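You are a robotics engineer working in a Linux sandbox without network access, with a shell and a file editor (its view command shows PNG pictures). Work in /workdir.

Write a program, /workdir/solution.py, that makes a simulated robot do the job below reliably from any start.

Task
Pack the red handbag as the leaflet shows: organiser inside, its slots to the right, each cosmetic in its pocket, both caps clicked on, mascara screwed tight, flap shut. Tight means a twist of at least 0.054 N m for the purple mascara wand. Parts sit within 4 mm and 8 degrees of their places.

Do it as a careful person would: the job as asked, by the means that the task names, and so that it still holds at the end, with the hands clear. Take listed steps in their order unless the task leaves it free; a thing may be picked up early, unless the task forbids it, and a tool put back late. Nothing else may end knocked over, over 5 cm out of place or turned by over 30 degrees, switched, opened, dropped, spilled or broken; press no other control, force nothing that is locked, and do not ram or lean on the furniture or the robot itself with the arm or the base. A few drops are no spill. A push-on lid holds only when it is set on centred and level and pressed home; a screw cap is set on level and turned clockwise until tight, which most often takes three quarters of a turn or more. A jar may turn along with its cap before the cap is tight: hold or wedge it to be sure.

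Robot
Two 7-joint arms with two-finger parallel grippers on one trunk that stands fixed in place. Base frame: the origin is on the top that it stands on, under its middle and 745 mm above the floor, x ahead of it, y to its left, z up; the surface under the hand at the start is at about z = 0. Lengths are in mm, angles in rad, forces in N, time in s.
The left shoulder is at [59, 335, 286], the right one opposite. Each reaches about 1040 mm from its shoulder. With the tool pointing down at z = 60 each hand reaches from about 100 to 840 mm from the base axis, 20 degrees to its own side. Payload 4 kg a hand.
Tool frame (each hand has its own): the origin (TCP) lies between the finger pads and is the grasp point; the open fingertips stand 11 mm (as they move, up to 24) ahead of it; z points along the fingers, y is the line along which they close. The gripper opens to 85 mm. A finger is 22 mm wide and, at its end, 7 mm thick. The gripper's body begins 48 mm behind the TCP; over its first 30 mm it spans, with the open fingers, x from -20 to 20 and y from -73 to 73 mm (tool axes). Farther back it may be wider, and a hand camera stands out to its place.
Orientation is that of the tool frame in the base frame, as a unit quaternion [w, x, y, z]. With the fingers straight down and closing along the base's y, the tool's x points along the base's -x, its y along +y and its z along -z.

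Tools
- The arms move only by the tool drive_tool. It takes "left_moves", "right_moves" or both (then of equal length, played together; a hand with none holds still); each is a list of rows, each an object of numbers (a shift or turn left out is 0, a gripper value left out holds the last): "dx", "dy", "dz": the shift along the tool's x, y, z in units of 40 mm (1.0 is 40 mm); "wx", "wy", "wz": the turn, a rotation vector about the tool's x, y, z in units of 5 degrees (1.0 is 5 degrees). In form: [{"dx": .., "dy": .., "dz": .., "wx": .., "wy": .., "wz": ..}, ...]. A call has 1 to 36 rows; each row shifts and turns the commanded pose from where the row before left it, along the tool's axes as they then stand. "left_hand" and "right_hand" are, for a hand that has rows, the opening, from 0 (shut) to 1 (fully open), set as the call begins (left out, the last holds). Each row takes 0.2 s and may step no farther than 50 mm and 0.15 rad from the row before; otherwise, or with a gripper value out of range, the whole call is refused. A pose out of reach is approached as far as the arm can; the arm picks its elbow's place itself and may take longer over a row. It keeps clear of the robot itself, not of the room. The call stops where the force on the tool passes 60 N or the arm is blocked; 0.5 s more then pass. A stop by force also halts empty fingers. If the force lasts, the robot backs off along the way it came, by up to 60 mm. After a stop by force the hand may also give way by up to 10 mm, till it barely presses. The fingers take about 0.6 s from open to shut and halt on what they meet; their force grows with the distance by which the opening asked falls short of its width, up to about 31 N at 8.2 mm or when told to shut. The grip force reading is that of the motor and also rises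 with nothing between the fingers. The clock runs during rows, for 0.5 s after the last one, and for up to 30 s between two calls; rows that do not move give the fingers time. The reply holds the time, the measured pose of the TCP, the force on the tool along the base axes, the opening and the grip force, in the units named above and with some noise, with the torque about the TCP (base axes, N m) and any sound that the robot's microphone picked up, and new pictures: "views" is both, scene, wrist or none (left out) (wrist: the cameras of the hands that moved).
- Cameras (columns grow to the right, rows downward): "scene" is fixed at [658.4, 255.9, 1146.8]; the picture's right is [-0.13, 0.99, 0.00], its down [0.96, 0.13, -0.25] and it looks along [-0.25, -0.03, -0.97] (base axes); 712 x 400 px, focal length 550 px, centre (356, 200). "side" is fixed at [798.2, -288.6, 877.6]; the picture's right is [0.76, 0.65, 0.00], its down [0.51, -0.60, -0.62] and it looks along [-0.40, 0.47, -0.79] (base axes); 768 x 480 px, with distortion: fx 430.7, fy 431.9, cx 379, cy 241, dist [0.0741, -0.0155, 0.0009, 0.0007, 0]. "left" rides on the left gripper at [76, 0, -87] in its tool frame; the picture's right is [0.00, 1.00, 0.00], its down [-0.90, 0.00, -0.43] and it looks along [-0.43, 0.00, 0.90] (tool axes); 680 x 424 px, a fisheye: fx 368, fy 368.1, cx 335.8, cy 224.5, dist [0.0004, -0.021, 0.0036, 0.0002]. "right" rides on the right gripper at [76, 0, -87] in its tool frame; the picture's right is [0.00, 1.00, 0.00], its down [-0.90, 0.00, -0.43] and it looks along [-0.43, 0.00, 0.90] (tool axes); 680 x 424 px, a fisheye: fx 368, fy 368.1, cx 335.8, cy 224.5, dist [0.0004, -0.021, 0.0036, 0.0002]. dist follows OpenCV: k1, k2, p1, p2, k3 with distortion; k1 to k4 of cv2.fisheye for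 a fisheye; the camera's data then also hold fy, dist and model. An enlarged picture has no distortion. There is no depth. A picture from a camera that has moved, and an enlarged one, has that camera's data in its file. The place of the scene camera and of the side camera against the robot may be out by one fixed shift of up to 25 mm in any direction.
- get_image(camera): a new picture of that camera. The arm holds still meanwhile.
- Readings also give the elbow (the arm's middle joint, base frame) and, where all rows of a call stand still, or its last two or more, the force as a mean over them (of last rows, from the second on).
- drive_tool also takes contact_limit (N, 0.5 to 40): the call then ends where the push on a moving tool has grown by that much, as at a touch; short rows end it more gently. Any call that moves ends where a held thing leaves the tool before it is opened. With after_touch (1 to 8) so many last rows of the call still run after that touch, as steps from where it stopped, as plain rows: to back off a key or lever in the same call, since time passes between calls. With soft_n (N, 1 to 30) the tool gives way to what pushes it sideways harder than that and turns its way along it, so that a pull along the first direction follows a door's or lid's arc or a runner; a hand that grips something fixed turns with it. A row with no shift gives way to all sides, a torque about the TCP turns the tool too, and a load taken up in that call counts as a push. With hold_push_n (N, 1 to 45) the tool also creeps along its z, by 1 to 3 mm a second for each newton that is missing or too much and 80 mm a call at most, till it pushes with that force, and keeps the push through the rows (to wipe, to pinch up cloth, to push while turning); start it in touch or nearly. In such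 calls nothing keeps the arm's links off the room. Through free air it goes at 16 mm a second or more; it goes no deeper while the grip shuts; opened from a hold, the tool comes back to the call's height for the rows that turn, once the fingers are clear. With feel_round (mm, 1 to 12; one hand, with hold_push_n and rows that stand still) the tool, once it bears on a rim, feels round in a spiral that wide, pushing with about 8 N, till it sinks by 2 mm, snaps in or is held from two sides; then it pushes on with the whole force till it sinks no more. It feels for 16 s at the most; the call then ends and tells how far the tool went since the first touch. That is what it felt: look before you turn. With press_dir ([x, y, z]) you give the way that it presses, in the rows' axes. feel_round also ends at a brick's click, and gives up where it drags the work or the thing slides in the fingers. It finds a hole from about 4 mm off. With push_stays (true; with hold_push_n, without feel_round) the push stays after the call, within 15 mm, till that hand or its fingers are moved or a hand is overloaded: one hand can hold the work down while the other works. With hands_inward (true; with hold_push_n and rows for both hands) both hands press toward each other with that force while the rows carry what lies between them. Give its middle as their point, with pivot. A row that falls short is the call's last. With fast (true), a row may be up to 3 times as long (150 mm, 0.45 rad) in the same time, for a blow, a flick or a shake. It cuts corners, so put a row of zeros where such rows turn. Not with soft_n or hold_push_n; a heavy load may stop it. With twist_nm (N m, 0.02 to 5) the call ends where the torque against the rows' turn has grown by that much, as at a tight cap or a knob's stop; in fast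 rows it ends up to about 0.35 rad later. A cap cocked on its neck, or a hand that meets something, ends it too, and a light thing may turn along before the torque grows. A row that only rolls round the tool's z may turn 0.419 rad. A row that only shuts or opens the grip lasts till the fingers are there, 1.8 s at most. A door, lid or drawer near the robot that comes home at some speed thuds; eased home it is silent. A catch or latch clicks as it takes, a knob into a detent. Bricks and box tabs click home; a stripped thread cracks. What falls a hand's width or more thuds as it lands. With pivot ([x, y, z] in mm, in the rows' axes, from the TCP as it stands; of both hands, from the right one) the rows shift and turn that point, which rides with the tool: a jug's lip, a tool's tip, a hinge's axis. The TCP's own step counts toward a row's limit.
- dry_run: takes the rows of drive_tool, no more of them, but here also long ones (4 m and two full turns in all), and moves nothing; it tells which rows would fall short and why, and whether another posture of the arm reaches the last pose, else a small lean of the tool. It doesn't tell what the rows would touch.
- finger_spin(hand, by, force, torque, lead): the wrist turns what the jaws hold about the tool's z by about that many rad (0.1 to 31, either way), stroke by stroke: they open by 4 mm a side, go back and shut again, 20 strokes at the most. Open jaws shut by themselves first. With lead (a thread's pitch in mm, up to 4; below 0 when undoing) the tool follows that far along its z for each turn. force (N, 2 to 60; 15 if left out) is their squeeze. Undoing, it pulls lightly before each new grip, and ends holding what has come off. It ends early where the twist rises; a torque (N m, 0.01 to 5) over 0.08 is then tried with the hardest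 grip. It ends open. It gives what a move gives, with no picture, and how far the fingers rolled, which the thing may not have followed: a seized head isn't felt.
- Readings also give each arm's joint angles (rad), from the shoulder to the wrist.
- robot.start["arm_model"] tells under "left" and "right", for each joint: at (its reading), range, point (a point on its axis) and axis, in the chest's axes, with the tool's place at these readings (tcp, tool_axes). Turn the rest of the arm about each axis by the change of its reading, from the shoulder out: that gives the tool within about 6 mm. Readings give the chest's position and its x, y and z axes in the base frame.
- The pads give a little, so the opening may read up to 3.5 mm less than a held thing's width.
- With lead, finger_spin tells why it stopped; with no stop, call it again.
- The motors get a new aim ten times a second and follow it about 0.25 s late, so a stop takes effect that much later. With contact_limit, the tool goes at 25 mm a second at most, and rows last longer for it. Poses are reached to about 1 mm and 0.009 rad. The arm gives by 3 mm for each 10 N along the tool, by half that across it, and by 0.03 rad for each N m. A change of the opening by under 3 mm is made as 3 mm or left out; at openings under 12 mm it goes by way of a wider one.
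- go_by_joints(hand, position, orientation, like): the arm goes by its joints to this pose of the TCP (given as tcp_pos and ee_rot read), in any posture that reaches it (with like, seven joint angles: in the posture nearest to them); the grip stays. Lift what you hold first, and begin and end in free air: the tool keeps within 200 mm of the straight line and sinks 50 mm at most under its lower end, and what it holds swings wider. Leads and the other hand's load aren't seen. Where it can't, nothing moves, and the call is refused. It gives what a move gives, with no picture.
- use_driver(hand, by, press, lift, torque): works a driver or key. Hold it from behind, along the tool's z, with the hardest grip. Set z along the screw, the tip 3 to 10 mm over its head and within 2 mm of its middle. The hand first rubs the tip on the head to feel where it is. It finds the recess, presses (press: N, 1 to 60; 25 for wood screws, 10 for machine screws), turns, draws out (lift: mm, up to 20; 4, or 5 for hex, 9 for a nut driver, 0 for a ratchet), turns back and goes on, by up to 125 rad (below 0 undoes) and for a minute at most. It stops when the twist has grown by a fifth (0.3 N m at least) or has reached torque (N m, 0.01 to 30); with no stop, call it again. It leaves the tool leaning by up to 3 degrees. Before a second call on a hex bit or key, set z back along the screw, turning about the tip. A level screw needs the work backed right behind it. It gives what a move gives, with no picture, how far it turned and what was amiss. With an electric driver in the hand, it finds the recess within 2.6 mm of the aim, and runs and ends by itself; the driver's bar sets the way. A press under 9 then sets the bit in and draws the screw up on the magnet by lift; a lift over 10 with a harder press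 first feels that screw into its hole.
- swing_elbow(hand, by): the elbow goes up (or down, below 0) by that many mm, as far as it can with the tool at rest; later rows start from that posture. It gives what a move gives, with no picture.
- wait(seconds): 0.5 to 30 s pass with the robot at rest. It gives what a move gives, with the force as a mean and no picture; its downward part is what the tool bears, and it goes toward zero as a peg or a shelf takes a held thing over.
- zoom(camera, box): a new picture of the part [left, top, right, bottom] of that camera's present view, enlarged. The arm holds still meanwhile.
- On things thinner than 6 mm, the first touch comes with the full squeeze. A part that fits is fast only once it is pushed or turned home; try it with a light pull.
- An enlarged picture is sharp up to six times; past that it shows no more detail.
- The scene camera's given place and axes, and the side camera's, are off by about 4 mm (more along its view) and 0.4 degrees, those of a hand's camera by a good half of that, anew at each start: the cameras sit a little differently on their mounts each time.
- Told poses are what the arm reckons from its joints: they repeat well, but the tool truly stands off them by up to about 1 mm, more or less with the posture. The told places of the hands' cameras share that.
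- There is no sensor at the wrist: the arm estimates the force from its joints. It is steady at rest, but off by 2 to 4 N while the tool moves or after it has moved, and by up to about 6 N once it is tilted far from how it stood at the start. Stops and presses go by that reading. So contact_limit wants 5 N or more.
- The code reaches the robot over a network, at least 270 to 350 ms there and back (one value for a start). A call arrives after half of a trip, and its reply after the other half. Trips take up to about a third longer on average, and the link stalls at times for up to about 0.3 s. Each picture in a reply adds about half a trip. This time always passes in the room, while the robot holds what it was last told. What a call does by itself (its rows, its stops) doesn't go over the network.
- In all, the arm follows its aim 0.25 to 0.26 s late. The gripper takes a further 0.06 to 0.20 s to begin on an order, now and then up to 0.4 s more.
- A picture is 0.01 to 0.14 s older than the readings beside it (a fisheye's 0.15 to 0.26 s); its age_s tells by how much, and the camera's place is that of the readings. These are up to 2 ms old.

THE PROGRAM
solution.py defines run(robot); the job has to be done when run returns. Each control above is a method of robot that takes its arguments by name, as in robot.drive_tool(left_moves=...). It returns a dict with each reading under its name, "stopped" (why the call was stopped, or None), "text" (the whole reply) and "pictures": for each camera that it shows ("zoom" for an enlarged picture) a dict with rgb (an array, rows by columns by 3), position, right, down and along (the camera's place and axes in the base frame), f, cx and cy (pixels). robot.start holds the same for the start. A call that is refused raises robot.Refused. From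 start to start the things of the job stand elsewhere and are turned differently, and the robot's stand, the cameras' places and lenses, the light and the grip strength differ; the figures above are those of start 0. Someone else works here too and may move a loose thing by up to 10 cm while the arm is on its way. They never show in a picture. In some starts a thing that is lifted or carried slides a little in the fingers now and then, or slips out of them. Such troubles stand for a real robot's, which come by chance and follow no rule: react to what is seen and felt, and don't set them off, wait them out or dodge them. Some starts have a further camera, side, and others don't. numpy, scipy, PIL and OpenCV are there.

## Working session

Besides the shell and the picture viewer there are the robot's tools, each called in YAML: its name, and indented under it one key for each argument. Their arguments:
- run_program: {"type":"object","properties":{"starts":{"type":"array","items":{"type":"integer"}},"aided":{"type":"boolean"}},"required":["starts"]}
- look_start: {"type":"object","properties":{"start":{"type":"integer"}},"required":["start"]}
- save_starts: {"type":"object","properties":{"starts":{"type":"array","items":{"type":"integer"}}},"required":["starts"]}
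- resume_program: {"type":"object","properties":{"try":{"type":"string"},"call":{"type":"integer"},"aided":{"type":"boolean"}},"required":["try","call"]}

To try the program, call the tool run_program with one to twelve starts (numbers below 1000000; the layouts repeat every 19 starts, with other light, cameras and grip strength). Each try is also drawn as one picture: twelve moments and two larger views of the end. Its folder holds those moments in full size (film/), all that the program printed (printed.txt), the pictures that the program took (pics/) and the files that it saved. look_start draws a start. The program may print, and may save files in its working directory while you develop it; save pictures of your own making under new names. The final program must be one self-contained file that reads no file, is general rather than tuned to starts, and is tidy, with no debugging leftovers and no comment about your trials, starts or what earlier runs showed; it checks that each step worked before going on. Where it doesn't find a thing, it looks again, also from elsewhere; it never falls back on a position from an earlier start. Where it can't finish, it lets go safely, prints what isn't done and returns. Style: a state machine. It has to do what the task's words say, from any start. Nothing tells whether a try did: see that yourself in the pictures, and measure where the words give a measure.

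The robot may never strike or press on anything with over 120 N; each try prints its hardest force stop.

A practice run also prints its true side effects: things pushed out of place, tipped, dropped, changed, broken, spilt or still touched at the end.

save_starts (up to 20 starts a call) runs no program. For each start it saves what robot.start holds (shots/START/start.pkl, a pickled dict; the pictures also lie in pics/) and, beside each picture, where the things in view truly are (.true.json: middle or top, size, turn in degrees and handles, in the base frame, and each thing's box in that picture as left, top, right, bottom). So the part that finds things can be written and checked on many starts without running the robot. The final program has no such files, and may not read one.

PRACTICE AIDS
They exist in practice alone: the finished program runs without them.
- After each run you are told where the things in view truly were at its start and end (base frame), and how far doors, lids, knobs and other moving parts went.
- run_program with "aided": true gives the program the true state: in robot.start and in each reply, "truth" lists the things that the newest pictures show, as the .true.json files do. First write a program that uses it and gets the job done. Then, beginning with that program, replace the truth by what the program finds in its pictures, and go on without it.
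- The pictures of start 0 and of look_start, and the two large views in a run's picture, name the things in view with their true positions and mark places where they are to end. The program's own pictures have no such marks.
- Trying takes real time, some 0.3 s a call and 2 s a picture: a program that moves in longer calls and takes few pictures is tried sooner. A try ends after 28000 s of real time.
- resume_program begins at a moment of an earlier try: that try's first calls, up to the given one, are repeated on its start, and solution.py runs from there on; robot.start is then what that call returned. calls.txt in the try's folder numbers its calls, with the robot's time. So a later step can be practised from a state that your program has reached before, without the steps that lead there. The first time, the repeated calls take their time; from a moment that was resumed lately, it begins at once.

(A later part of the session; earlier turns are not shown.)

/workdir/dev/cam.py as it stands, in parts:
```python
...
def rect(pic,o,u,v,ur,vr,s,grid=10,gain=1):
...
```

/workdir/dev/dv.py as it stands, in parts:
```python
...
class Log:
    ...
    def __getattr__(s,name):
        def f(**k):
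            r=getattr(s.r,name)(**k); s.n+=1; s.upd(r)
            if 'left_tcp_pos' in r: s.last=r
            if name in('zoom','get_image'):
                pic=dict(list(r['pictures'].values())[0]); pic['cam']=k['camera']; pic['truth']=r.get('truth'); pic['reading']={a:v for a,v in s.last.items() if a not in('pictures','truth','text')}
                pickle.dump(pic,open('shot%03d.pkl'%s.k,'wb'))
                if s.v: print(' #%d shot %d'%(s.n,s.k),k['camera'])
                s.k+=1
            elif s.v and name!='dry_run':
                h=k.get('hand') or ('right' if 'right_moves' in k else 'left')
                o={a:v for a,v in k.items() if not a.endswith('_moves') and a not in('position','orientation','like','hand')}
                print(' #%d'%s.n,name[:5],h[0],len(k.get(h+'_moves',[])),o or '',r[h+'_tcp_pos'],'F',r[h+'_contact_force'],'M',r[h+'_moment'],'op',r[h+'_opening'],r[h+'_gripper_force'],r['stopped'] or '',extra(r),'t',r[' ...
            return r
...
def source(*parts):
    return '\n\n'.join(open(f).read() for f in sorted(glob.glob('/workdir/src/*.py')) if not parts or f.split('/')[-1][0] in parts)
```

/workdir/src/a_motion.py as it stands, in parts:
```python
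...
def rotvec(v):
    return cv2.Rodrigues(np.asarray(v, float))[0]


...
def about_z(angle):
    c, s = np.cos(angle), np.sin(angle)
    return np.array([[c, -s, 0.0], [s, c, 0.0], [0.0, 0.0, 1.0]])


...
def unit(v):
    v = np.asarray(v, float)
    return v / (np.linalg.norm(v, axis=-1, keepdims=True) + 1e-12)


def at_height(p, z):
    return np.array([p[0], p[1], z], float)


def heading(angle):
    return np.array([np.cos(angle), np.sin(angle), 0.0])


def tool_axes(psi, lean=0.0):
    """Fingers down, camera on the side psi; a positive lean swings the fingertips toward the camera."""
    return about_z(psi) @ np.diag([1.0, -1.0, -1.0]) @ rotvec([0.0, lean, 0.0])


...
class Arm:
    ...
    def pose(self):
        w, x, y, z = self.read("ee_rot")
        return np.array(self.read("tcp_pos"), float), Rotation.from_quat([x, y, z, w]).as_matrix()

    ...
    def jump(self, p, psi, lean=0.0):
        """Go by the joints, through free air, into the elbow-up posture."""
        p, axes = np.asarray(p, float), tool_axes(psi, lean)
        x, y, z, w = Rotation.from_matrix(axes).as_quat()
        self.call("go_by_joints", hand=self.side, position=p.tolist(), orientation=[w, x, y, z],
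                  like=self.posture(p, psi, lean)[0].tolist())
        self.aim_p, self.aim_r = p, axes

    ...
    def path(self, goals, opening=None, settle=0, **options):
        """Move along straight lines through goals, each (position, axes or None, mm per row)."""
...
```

```bash
cd /workdir; cat > src/b_view.py <<'E'
# ---------------------------------------------------------------- pictures

CAMERA_AT = np.array([76.0, 0.0, -87.0])
CAMERA_AXES = unit([[0.0, 1.0, 0.0], [-0.9033, 0.0, -0.4291], [-0.4291, 0.0, 0.9033]])
DARKER = -np.ones(3) / 3
MIXED = np.array([[0.3, 0.3, 0.3], [1.0, -1.0, 0.0], [0.5, 0.5, -1.0]])


class View:
    """A picture with its camera; mount is that camera's shift and turn away from where it is told to be."""

    def __init__(self, picture, mount):
        self.picture, self.mount = picture, mount
        self.rgb = cv2.GaussianBlur(picture["rgb"].astype(np.float32), (0, 0), 0.7)
        self.height, self.width = self.rgb.shape[:2]
        self.told_axes = np.array([picture[k] for k in ("right", "down", "along")], float)
        self.told_at = np.array(picture["position"], float)
        self.focal = np.array([picture["f"], picture.get("fy", picture["f"])], float)
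        self.centre = np.array([picture["cx"], picture["cy"]], float) - 0.5

    def frame(self, mount=None):
        mount = self.mount if mount is None else mount
        return rotvec(mount[3:]) @ self.told_axes, self.told_at + self.told_axes.T @ mount[:3]

    @property
    def eye(self):
        return self.frame()[1]

    def tool(self):
        """The pose of the hand that carries this camera."""
        axes = self.told_axes.T @ CAMERA_AXES
        return self.told_at - axes @ CAMERA_AT, axes

    def project(self, points, mount=None):
        axes, eye = self.frame(mount)
        q = (np.asarray(points, float) - eye) @ axes.T
        model, k = self.picture.get("model"), self.picture.get("dist")
        if model == "fisheye":
            r = np.hypot(q[..., 0], q[..., 1]) + 1e-9
            a = np.minimum(np.arctan2(r, q[..., 2]), 1.5)
            flat = q[..., :2] * (a * (1 + k[0] * a**2 + k[1] * a**4 + k[2] * a**6 + k[3] * a**8) / r)[..., None]
        else:
            flat = q[..., :2] / np.maximum(q[..., 2:], 1.0)
            if model == "radial":
                r2 = np.minimum((flat**2).sum(-1, keepdims=True), 2.0)
                flat = flat * (1 + k[0] * r2 + k[1] * r2**2)
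        return flat * self.focal + self.centre

    def rays(self, pixels):
        flat = (np.asarray(pixels, float) - self.centre) / self.focal
        model, k = self.picture.get("model"), self.picture.get("dist")
        seen = np.linalg.norm(flat, axis=-1, keepdims=True) + 1e-9
        a = seen
        for _ in range(8 * bool(model)):
            a = seen / (1 + k[0] * a**2 + k[1] * a**4 + (k[2] * a**6 + k[3] * a**8) * (model == "fisheye"))
        side, ahead = (np.sin(a), np.cos(a)) if model == "fisheye" else (a, np.ones_like(a))
        return unit(np.concatenate([flat / seen * side, ahead], -1) @ self.frame()[0])

    def on_level(self, pixels, z):
        rays, eye = self.rays(pixels), self.eye
        return eye + rays * (z - eye[2]) / np.minimum(rays[..., 2:], -1e-3)

    def shows(self, pixels, margin=3):
        return ((pixels >= margin) & (pixels <= [self.width - 1 - margin, self.height - 1 - margin])).all(-1)

    def sample(self, image, pixels):
        flat = pixels.reshape(len(pixels), -1, 2).astype(np.float32)
        found = cv2.remap(image, flat[..., 0], flat[..., 1], cv2.INTER_LINEAR, borderMode=cv2.BORDER_REPLICATE)
        return found.reshape(pixels.shape[:-1] + image.shape[2:])

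    def edges(self, points, tangents, outward, reach, sense):
        """Search across each model edge, reach mm either way, for the best step of colour.

        sense is the colour by which the inside exceeds the outside; None takes any step.
        Gives the pixels found, the normals, mm per pixel and the height of each step.
        """
        pixels = self.project(points)
        along = unit(self.project(points + 0.2 * tangents) - pixels)
        normals = np.stack([along[:, 1], -along[:, 0]], 1)
        normals *= np.where(((self.project(points + 0.2 * outward) - pixels) * normals).sum(1) < 0, -1, 1)[:, None]
        scale = np.maximum((points - self.eye) @ self.told_axes[2], 20.0) / self.focal[0]
        half = int(np.clip(np.ceil(reach / np.median(scale)), 2, 70))
        offsets = np.arange(-half - 2, half + 3)
        grid = pixels[:, None] + offsets[None, :, None] * normals[:, None]
        profile = sum(self.sample(self.rgb, grid + k * along[:, None]) for k in (-3, -1.5, 0, 1.5, 3)) / 5
        step = (profile[:, 1:-3] - profile[:, 3:-1]) * 0.7 + (profile[:, :-4] - profile[:, 4:]) * 0.3
        score = np.linalg.norm(step @ MIXED.T, axis=2) if sense is None else step @ sense
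        peaks = np.zeros_like(score)
        inner = score[:, 1:-1]
        peaks[:, 1:-1] = inner * ((inner >= score[:, :-2]) & (inner >= score[:, 2:]))
        best = np.clip((peaks * (1 - 0.5 * (offsets[2:-2] / half) ** 2)).argmax(1), 1, score.shape[1] - 2)
        index = np.arange(len(points))
        before, top, after = (score[index, best + k] for k in (-1, 0, 1))
        fine = np.clip(0.5 * (before - after) / np.minimum(before - 2 * top + after, -1e-3), -0.5, 0.5)
        found = pixels + (best - half + fine)[:, None] * normals
        return found, normals, scale, peaks[index, best] * self.shows(found) * self.shows(pixels)


def fit_edges(views, outline, guess, spread, reaches=(4.0, 2.0, 1.0, 0.6), mount_spread=None):
    """Fit a model's parameters to the edges in the views, and on request the camera's mount with them.

    outline(parameters, view, hide) gives groups of (points, tangents, outward, sense, visible).
    Gives the parameters and the share of the visible outline that lies on an edge.
    """
    guess, spread = np.array(guess, float), np.array(spread, float)
    count, mount = len(guess), views[0].mount
    if mount_spread is not None:
        guess, spread = np.r_[guess, mount], np.r_[spread, mount_spread]
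    now, share = np.zeros(len(guess)), 0.0
    for reach in reaches:
        values = guess + now * spread
        found, total = [], 0
        for view in views:
            for number, (points, tangents, outward, sense, visible) in enumerate(outline(values[:count], view, True)):
                keep = np.flatnonzero(visible & view.shows(view.project(points)))
                if len(keep):
                    pixels, normals, scale, height = view.edges(points[keep], tangents[keep], outward[keep], reach, sense)
                    good = height > 2.5
                    weight = np.clip(height / 10.0, 0.3, 1.0)
                    found.append((view, number, keep[good], pixels[good], normals[good], scale[good], weight[good]))
                    total += len(keep)
        if sum(len(f[2]) for f in found) < 8:
            return values[:count], 0.0
        weights = np.concatenate([f[6] for f in found])
        pixel_size = np.concatenate([f[5] for f in found])

        def misses(x):
            values = guess + x * spread
            trial = values[count:] if mount_spread is not None else None
            groups = {id(view): outline(values[:count], view, False) for view in views}
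            return np.concatenate([((view.project(groups[id(view)][number][0][keep], trial) - pixels) * normals).sum(1)
                                   * scale for view, number, keep, pixels, normals, scale, _ in found])

        miss = misses(now)
        slopes = np.stack([(misses(now + 0.01 * e) - miss) / 0.01 for e in np.eye(len(now))], 1)
        change, width = np.zeros(len(now)), np.maximum(0.25 * reach, 0.5 * pixel_size)
        for _ in range(12):
            w = weights / (1 + ((miss + slopes @ change) / width) ** 2) ** 2 / (3.0 * width) ** 2
            change = -np.linalg.solve(slopes.T @ (slopes * w[:, None]) + np.eye(len(now)), slopes.T @ (w * miss) + now)
        now = now + change
        share = float((np.abs(miss + slopes @ change) < np.maximum(0.35, 0.8 * pixel_size)).sum() / total)
        if mount_spread is not None:
            mount[:] = (guess + now * spread)[count:]
    return (guess + now * spread)[:count], share


def ring(centre, radius, count=36, axes=np.eye(3)):
    """Points, tangents and outward directions of a circle about the third of the axes."""
    a = np.arange(count) * 2 * np.pi / count
    outward = np.cos(a)[:, None] * axes[:, 0] + np.sin(a)[:, None] * axes[:, 1]
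    return np.asarray(centre) + radius * outward, np.cross(axes[:, 2], outward), outward


def oblong(centre, half_x, half_y, corner=0.0, counts=(10, 10)):
    """The same for a level rectangle with rounded corners."""
    parts = []
    for k in range(4):
        out, tangent = heading(k * np.pi / 2), heading((k + 1) * np.pi / 2)
        depth, half = (half_x, half_y) if k % 2 == 0 else (half_y, half_x)
        s = (np.arange(counts[k % 2]) + 0.5) / counts[k % 2] * 2 - 1
        points = depth * out + s[:, None] * (half - max(corner, 1.0)) * tangent
        parts.append((points, np.tile(tangent, (len(s), 1)), np.tile(out, (len(s), 1))))
        if corner > 3:
            arc = np.array([heading((k + a) * np.pi / 2) for a in (0.15, 0.38, 0.62, 0.85)])
            parts.append(((depth - corner) * out + (half - corner) * tangent + corner * arc, np.cross(UP, arc), arc))
    points, tangents, outward = (np.concatenate(p) for p in zip(*parts))
    return points + centre, tangents, outward


def joined(curves):
    return tuple(np.concatenate(p) for p in zip(*curves))


def placed(curve, origin, axes):
    points, tangents, outward = curve
    return points @ axes.T + origin, tangents @ axes.T, outward @ axes.T
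E
cat >> dev/dv.py <<'E'
def load(run,i): return pickle.load(open(glob.glob('/workdir/runs/%03d_*'%run)[0]+'/shot%03d.pkl'%i,'rb'))
def overlay(view,groups,s=1.0,gain=1.3):
    import cv2
    im=np.clip(255*(view.picture['rgb'][...,::-1]/255.)**(1/gain),0,255).astype(np.uint8)
    im=cv2.resize(im,None,fx=s,fy=s,interpolation=cv2.INTER_CUBIC if s>=1 else cv2.INTER_AREA)
    for g in groups:
        px=(view.project(g[0])+.5)*s-.5
        for (x,y),v in zip(px,g[4]):
            if abs(x)<5000 and abs(y)<5000 and v: cv2.circle(im,(int(x*16),int(y*16)),14,(0,255,0),-1,cv2.LINE_AA,4)
    return im
def sheet(ims,cols,out='/workdir/my/a.png'):
    import cv2
    h=max(i.shape[0] for i in ims); w=max(i.shape[1] for i in ims)
    I=[cv2.copyMakeBorder(i,0,h-i.shape[0],0,w-i.shape[1],0) for i in ims]
    while len(I)%cols: I.append(I[0]*0)
    cv2.imwrite(out,np.vstack([np.hstack(I[k:k+cols]) for k in range(0,len(I),cols)]))
E
cat > dev/m1.py <<'E'
import sys; sys.path.insert(0,'/workdir/dev')
from dv import *
exec(source('a','b'))
mount=np.zeros(6)
V=[View(load(8,i),mount) for i in range(13)]
def org(p,view,hide):
    x,y,a,z=p[:4]; ys=p[4:10]; rs=p[10:14]; sl=p[14:18]
    c=[ring([0,ys[i],0],rs[i]) for i in range(4)]+[oblong([0,ys[4],0],sl[0],sl[1],0,(4,10)),oblong([0,ys[5],0],sl[2],sl[3],0,(4,10))]
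    g=placed(joined(c),[x,y,z],about_z(a))
    o=placed(oblong([0,0,0],p[18],p[19],p[20],(30,6)),[x,y,z],about_z(a))
    vis=((o[0]-view.eye)*o[2]).sum(1)>0
    hs=joined([ring([375,-40,22],p[21]),ring([455,-40,22],p[22])])
    return [(*g,DARKER,np.ones(len(g[0]),bool)),(*o,None,vis),(*hs,DARKER,np.ones(72,bool))]
g=[255,32,0,64,-96,-66,-33,34,70,99,10,8.5,12.3,14.8,24,9,23,7,33,116,16,10.2,10.2]
sp=[3,3,.02,8]+[3]*6+[1]*4+[1]*4+[1,1,5,1,1]
for it in range(3):
    g,s=fit_edges(V[4:12],org,g,sp,(5,4,3,2,1,.6) if it==0 else (1,.6),[3,3,3,.006,.006,.006]); print(g,s,mount[:3],np.degrees(mount[3:]))
sheet([overlay(v,org(g,v,True),0.95) for v in [V[i] for i in (5,6,7,9,10,11)]],3)
E
time python3 dev/m1.py
```

```text
[255.73  32.43  -0.    56.57 -95.99 -64.06 -31.    32.9   68.94 100.86   9.87   8.34  11.84  14.35  23.5    8.57  22.52   6.62  33.02 115.84  16.55   9.81   9.75] 0.9044834307992202 [-1.51 -0.3   2.3 ] [ 0.16  0.06 -0.04]
[255.73  32.41  -0.    56.56 -95.97 -64.04 -30.98  32.91  68.95 100.87   9.87   8.34  11.84  14.34  23.48   8.56  22.5    6.61  33.02 115.82  16.56   9.81   9.73] 0.9044834307992202 [-1.53 -0.33  2.33] [ 0.17  0.06 -0.05]
[255.73  32.41  -0.    56.56 -95.97 -64.03 -30.98  32.91  68.95 100.87   9.87   8.34  11.84  14.34  23.48   8.56  22.5    6.61  33.02 115.81  16.56   9.81   9.73] 0.9044834307992202 [-1.53 -0.33  2.33] [ 0.17  0.06 -0.05]
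real	0m2.346s
user	0m3.305s
sys	0m0.197s
```

View /workdir/my/a.png

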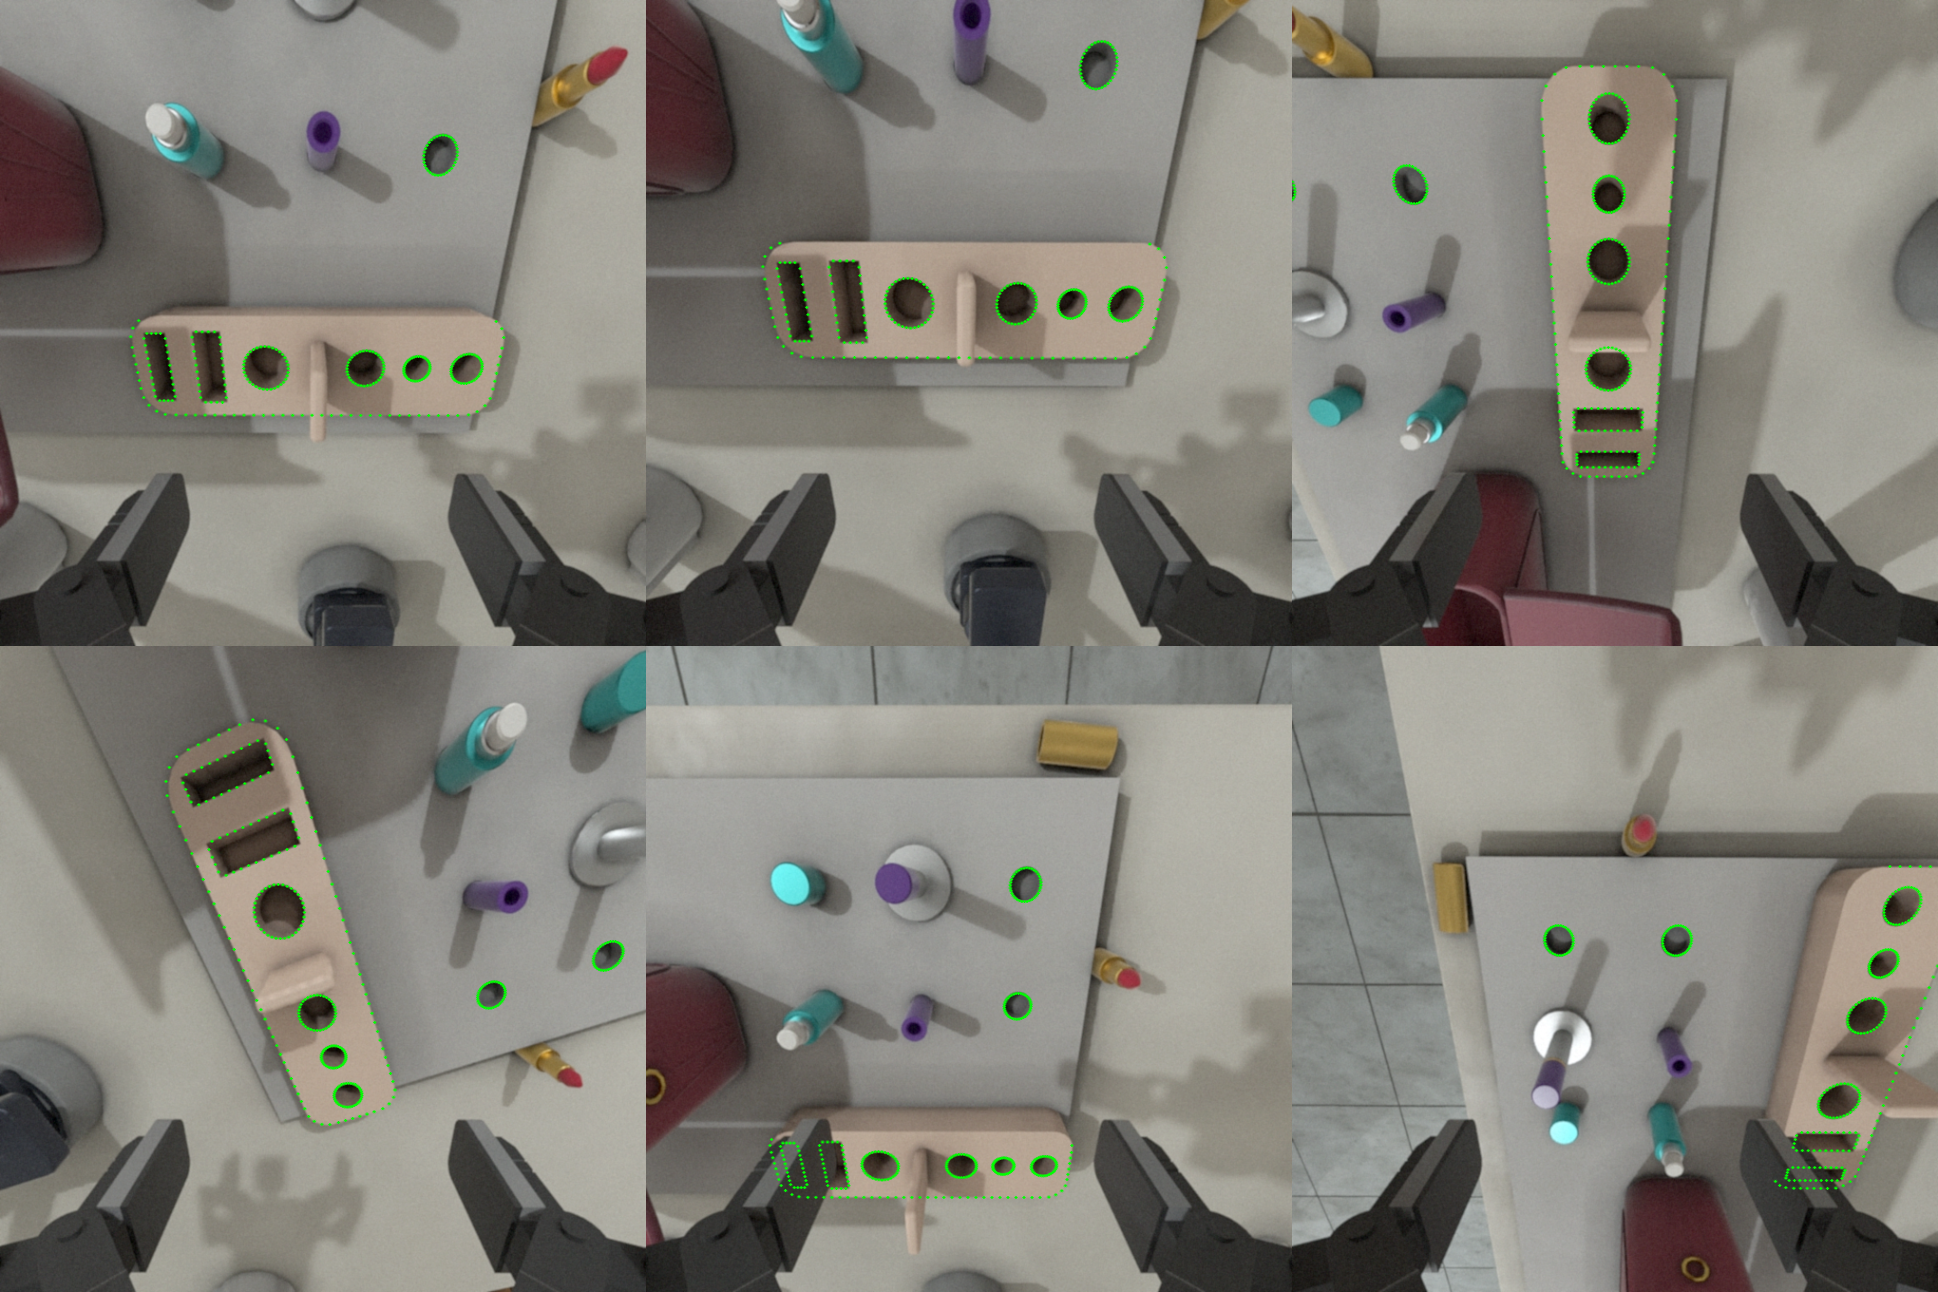

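```bash
cd /workdir; cat > dev/m2.py <<'E'
import sys; sys.path.insert(0,'/workdir/dev')
from dv import *
from cam import rect
exec(source('a','b'))
mount=np.r_[-1.53,-0.33,2.33,np.radians([0.17,0.06,-0.05])]
def fixed(i):
    p=load(8,i); ax,e=View(p,mount).frame(); p=dict(p); p['right'],p['down'],p['along']=ax; p['position']=e; return p
a=rect(fixed(0),[360,290,137],[0,1,0],[-1,0,0],(-140,140),(-60,60),3.4,gain=2)
b=rect(fixed(0),[360,290,25],[0,1,0],[-1,0,0],(-140,140),(-60,60),3.4,gain=2.2)
c=rect(fixed(12),[314,416,140],[-1,0,0],[0,0,1],(-110,170),(-130,100),3.4,gain=1.8)
d=rect(fixed(7),[255.7,37,22],[1,0,0],[0,0,1],(-45,45),(20,115),8,gain=1.5)
e=np.ascontiguousarray(load(8,12)['rgb'][...,::-1])
top=np.hstack([a,b]); sheet([np.vstack([a,c]),np.vstack([b,cv2.copyMakeBorder(d,0,0,0,b.shape[1]-d.shape[1],0)])],2)
E
python3 dev/m2.py
```

```text
(no output)
```

View /workdir/my/a.png

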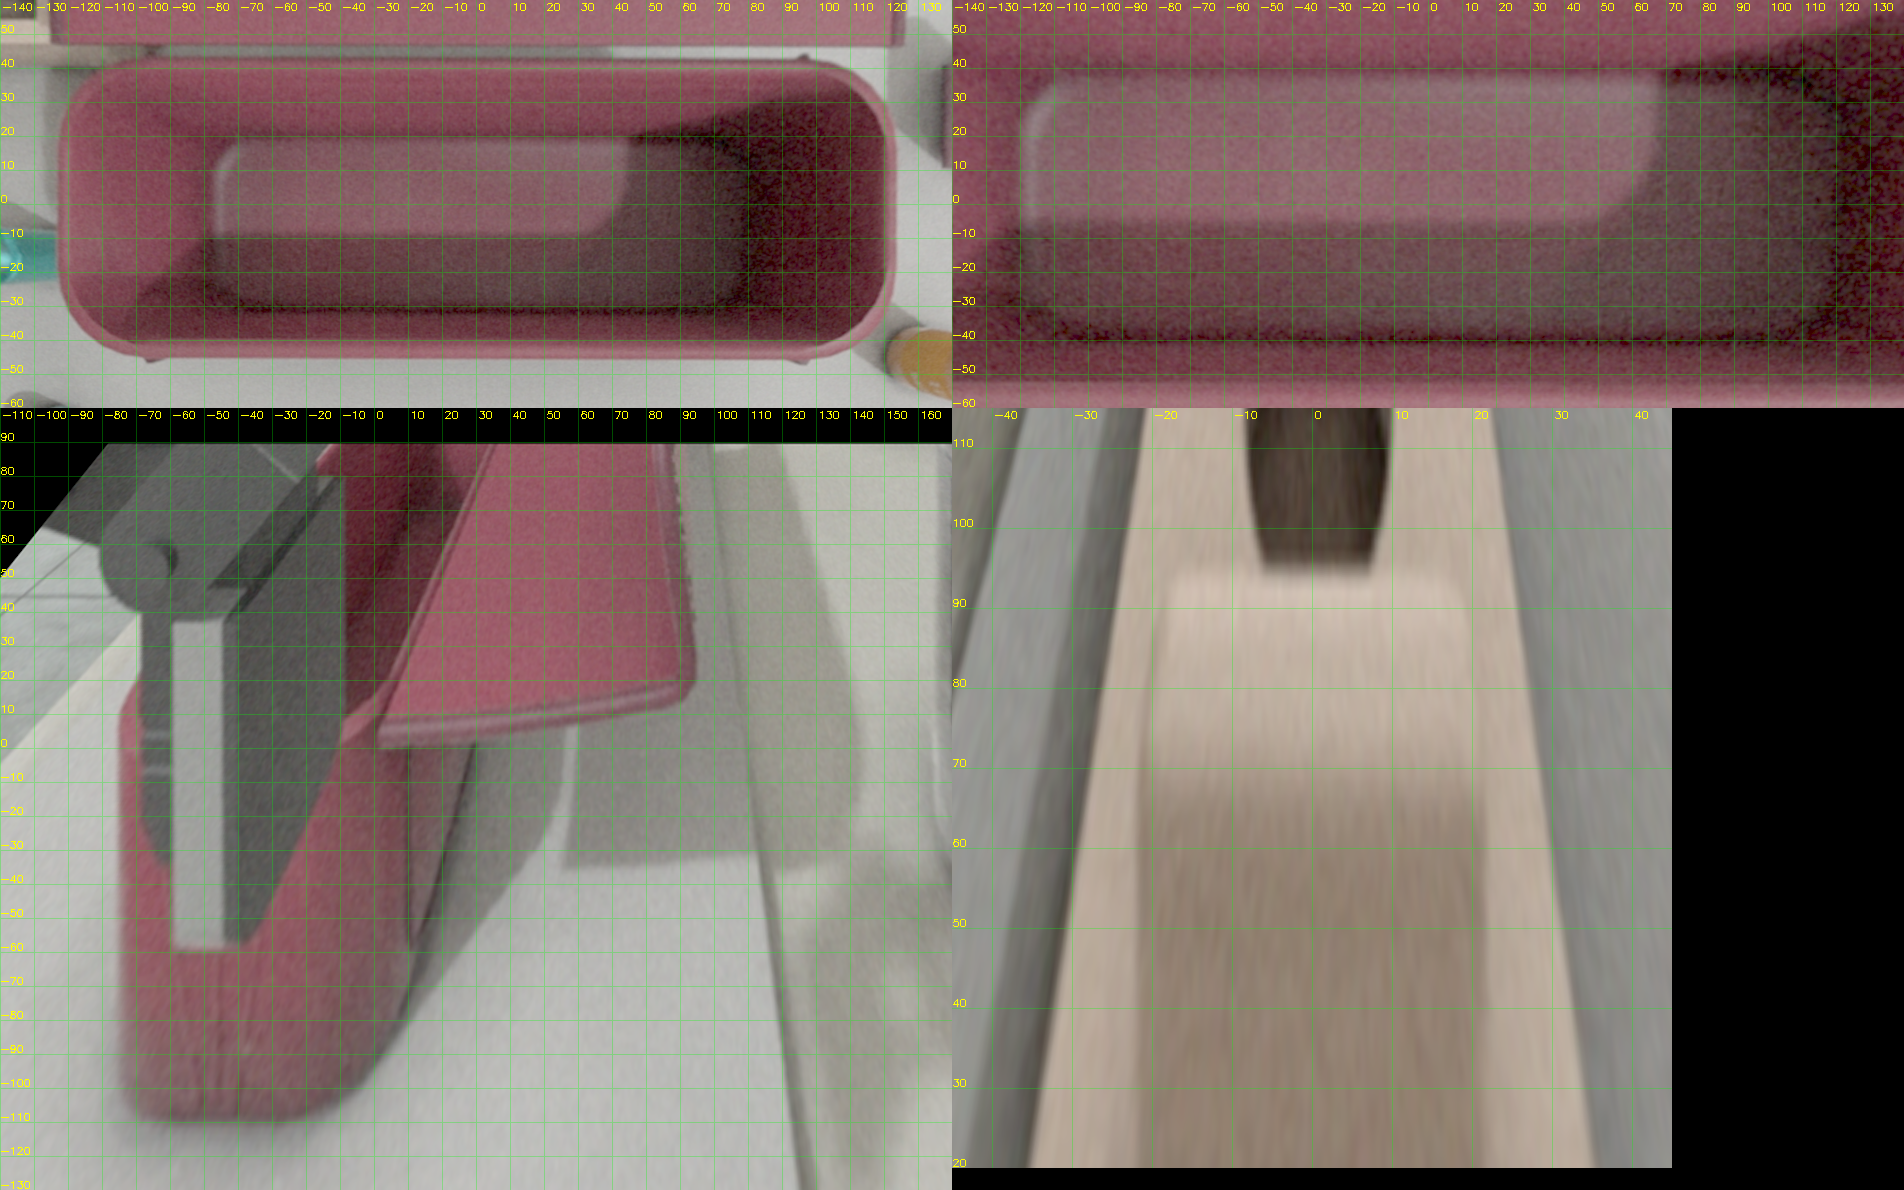

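```bash
cd /workdir; cat > solution.py <<'E'
import sys; sys.path.insert(0,'/workdir/dev')
from dv import *
exec(source('a','b'))
rad=np.radians
def aim(robot,arm,p,r):
    v=View(dict(robot.start['pictures'][arm.side]),np.zeros(6)); tp,ta=arm.pose()
    v.told_axes=CAMERA_AXES@ta.T; v.told_at=tp+ta@CAMERA_AT
    c=v.project(np.array(p,float)); h=r/np.linalg.norm(v.told_at-p)*368
    robot.zoom(camera=arm.side,box=[float(x) for x in (max(0,c[0]-h),max(0,c[1]-h),min(680,c[0]+h),min(424,c[1]+h))])
def run(robot):
    robot=Log(robot); L=Arm(robot,'left'); R=Arm(robot,'right'); T=robot.truth
    R.jump([330,-400,400],0.); L.jump([330,290,330],0.)
    for n in ('gold lipstick','gold lipstick cap','teal perfume spray','orange serum bottle'):
        c=np.array(T[n]['centre']); lying=T[n]['tilt']>45
        psi=0. if lying else {'teal perfume spray':-1.6,'orange serum bottle':1.3}[n]
        lean=0 if lying else rad(-45)
        ax=tool_axes(psi,lean); eye=c-ax@CAMERA_AXES[2]*(190 if lying else 230)
        p=eye-ax@CAMERA_AT
        L.path([(at_height(L.aim_p,300),None,45),(at_height(p,300),ax,45),(p,ax,45)],settle=2); aim(robot,L,c,50)
E
```

```text
(no output)
```

run_program:
  starts: [4]
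  aided: true

```text
start 4: the program ran to its end; ended at 35 s after 10 calls; force stops 0; side effects: none; picture: runs/009_start4/film.png
truly, at the start (base frame, mm): red handbag middle [343.0, 327.0, 80.0], turned 88.0 degrees; beige organiser middle [230.0, 73.0, 72.0], turned 88.0 degrees; gold lipstick middle [546.0, 50.0, 9.0], turned 87.0 degrees; purple mascara middle [350.0, 67.0, 41.0], turned 88.0 degrees; teal perfume spray middle [352.0, 137.0, 50.0], turned 88.0 degrees; orange serum bottle middle [410.0, 525.0, 69.0], turned 88.0 degrees; pink highlighter carton middle [301.0, 549.0, 46.0], turned 88.0 degrees; black blusher compact middle [303.0, 629.0, 40.0], turned 88.0 degrees; gold lipstick cap middle [530.0, -73.0, 10.0], turned -127.0 degrees; purple mascara wand middle [430.0, 64.0, 70.0], turned 88.0 degrees; teal perfume cap middle [432.0, 134.0, 35.0], turned 88.0 degrees; red handbag flap middle [233.0, 331.0, 163.0], turned to 172.0 degrees (shut 0.0, open 172.0); steel wand stand middle [430.0, 64.0, 49.0], turned 88.0 degrees; white work board middle [333.0, 328.0, 11.0], turned 88.0 degrees
truly, at the end (base frame, mm): red handbag middle [343.0, 327.0, 80.0], turned 88.0 degrees; beige organiser middle [230.0, 73.0, 72.0], turned 88.0 degrees; gold lipstick middle [546.0, 50.0, 9.0], turned 87.0 degrees; purple mascara middle [350.0, 67.0, 41.0], turned 88.0 degrees; teal perfume spray middle [352.0, 137.0, 50.0], turned 88.0 degrees; orange serum bottle middle [410.0, 525.0, 69.0], turned 88.0 degrees; pink highlighter carton middle [301.0, 549.0, 46.0], turned 88.0 degrees; black blusher compact middle [303.0, 629.0, 40.0], turned 88.0 degrees; gold lipstick cap middle [530.0, -73.0, 10.0], turned -127.0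 degrees; purple mascara wand middle [430.0, 64.0, 70.0], turned 88.0 degrees; teal perfume cap middle [432.0, 134.0, 35.0], turned 88.0 degrees; red handbag flap middle [233.0, 331.0, 163.0], turned to 172.0 degrees (shut 0.0, open 172.0); white work board middle [333.0, 328.0, 11.0], turned 88.0 degrees
truly, parts that move: red handbag flap turns from 0 (shut) to 172 (open) degrees: 172 at the start, 172 to 172 on the way, 172 at the end
 #1 go_by r 0  [330.1, -400.4, 400.3] F [-0.4, 1.0, -0.7] M [-0.04, -0.15, -0.04] op 85.2 0.1   t 6.9
 #2 go_by l 0  [330.3, 289.9, 329.9] F [1.6, 1.4, 1.0] M [-0.18, 0.34, -0.08] op 85.2 0.0   t 15.1
 #3 drive l 18  [551.5, 50.2, 93.1] F [0.8, 0.4, 1.0] M [-0.16, 0.31, -0.04] op 85.2 0.0   t 19.5
 #4 shot 0 left
 #5 drive l 17  [535.9, -72.4, 94.1] F [0.5, -0.2, 0.4] M [0.08, 0.01, -0.02] op 85.2 0.0   t 24.3
 #6 shot 1 left
 #7 drive l 32  [441.4, -17.9, 301.1] F [0.7, 0.0, 0.4] M [0.09, 0.2, -0.04] op 85.2 0.0  left hand out of reach, approached as far as the arm can: row 16 (row 16: joint 6 at its end (1 is at the shoulder); short by 11.0 mm and 0.105 rad) t 29.1
 #8 shot 2 left
 #9 drive l 27  [436.2, 517.9, 299.9] F [0.0, -0.4, 0.6] M [0.01, -0.13, -0.24] op 85.2 0.1  left hand out of reach, approached as far as the arm can: row 18 (row 18: joint 6 at its end (1 is at the shoulder); short by 34.0 mm and 0.105 rad) t 34.7
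 #10 shot 3 left
```

```bash
cd /workdir; cat > dev/m3.py <<'E'
import sys; sys.path.insert(0,'/workdir/dev')
from dv import *
from cam import rect
import cv2
a=rect(load(9,0),[546,50,9.5],[np.cos(-0.05),np.sin(-0.05),0],[0.05,1,0],(-45,45),(-20,20),10,grid=5,gain=1.3)
t=np.radians(-127-90)
b=rect(load(9,1),[530,-73,9.5],[np.cos(t),np.sin(t),0],[-np.sin(t),np.cos(t),0],(-45,45),(-20,20),10,grid=5,gain=1.3)
I=[cv2.resize(np.ascontiguousarray(load(6,i)['rgb'][...,::-1]),(450,450)) for i in (6,8,10,12)]
sheet([np.hstack([a,b]),np.hstack(I)],1)
E
python3 dev/m3.py
```

```text
(no output)
```

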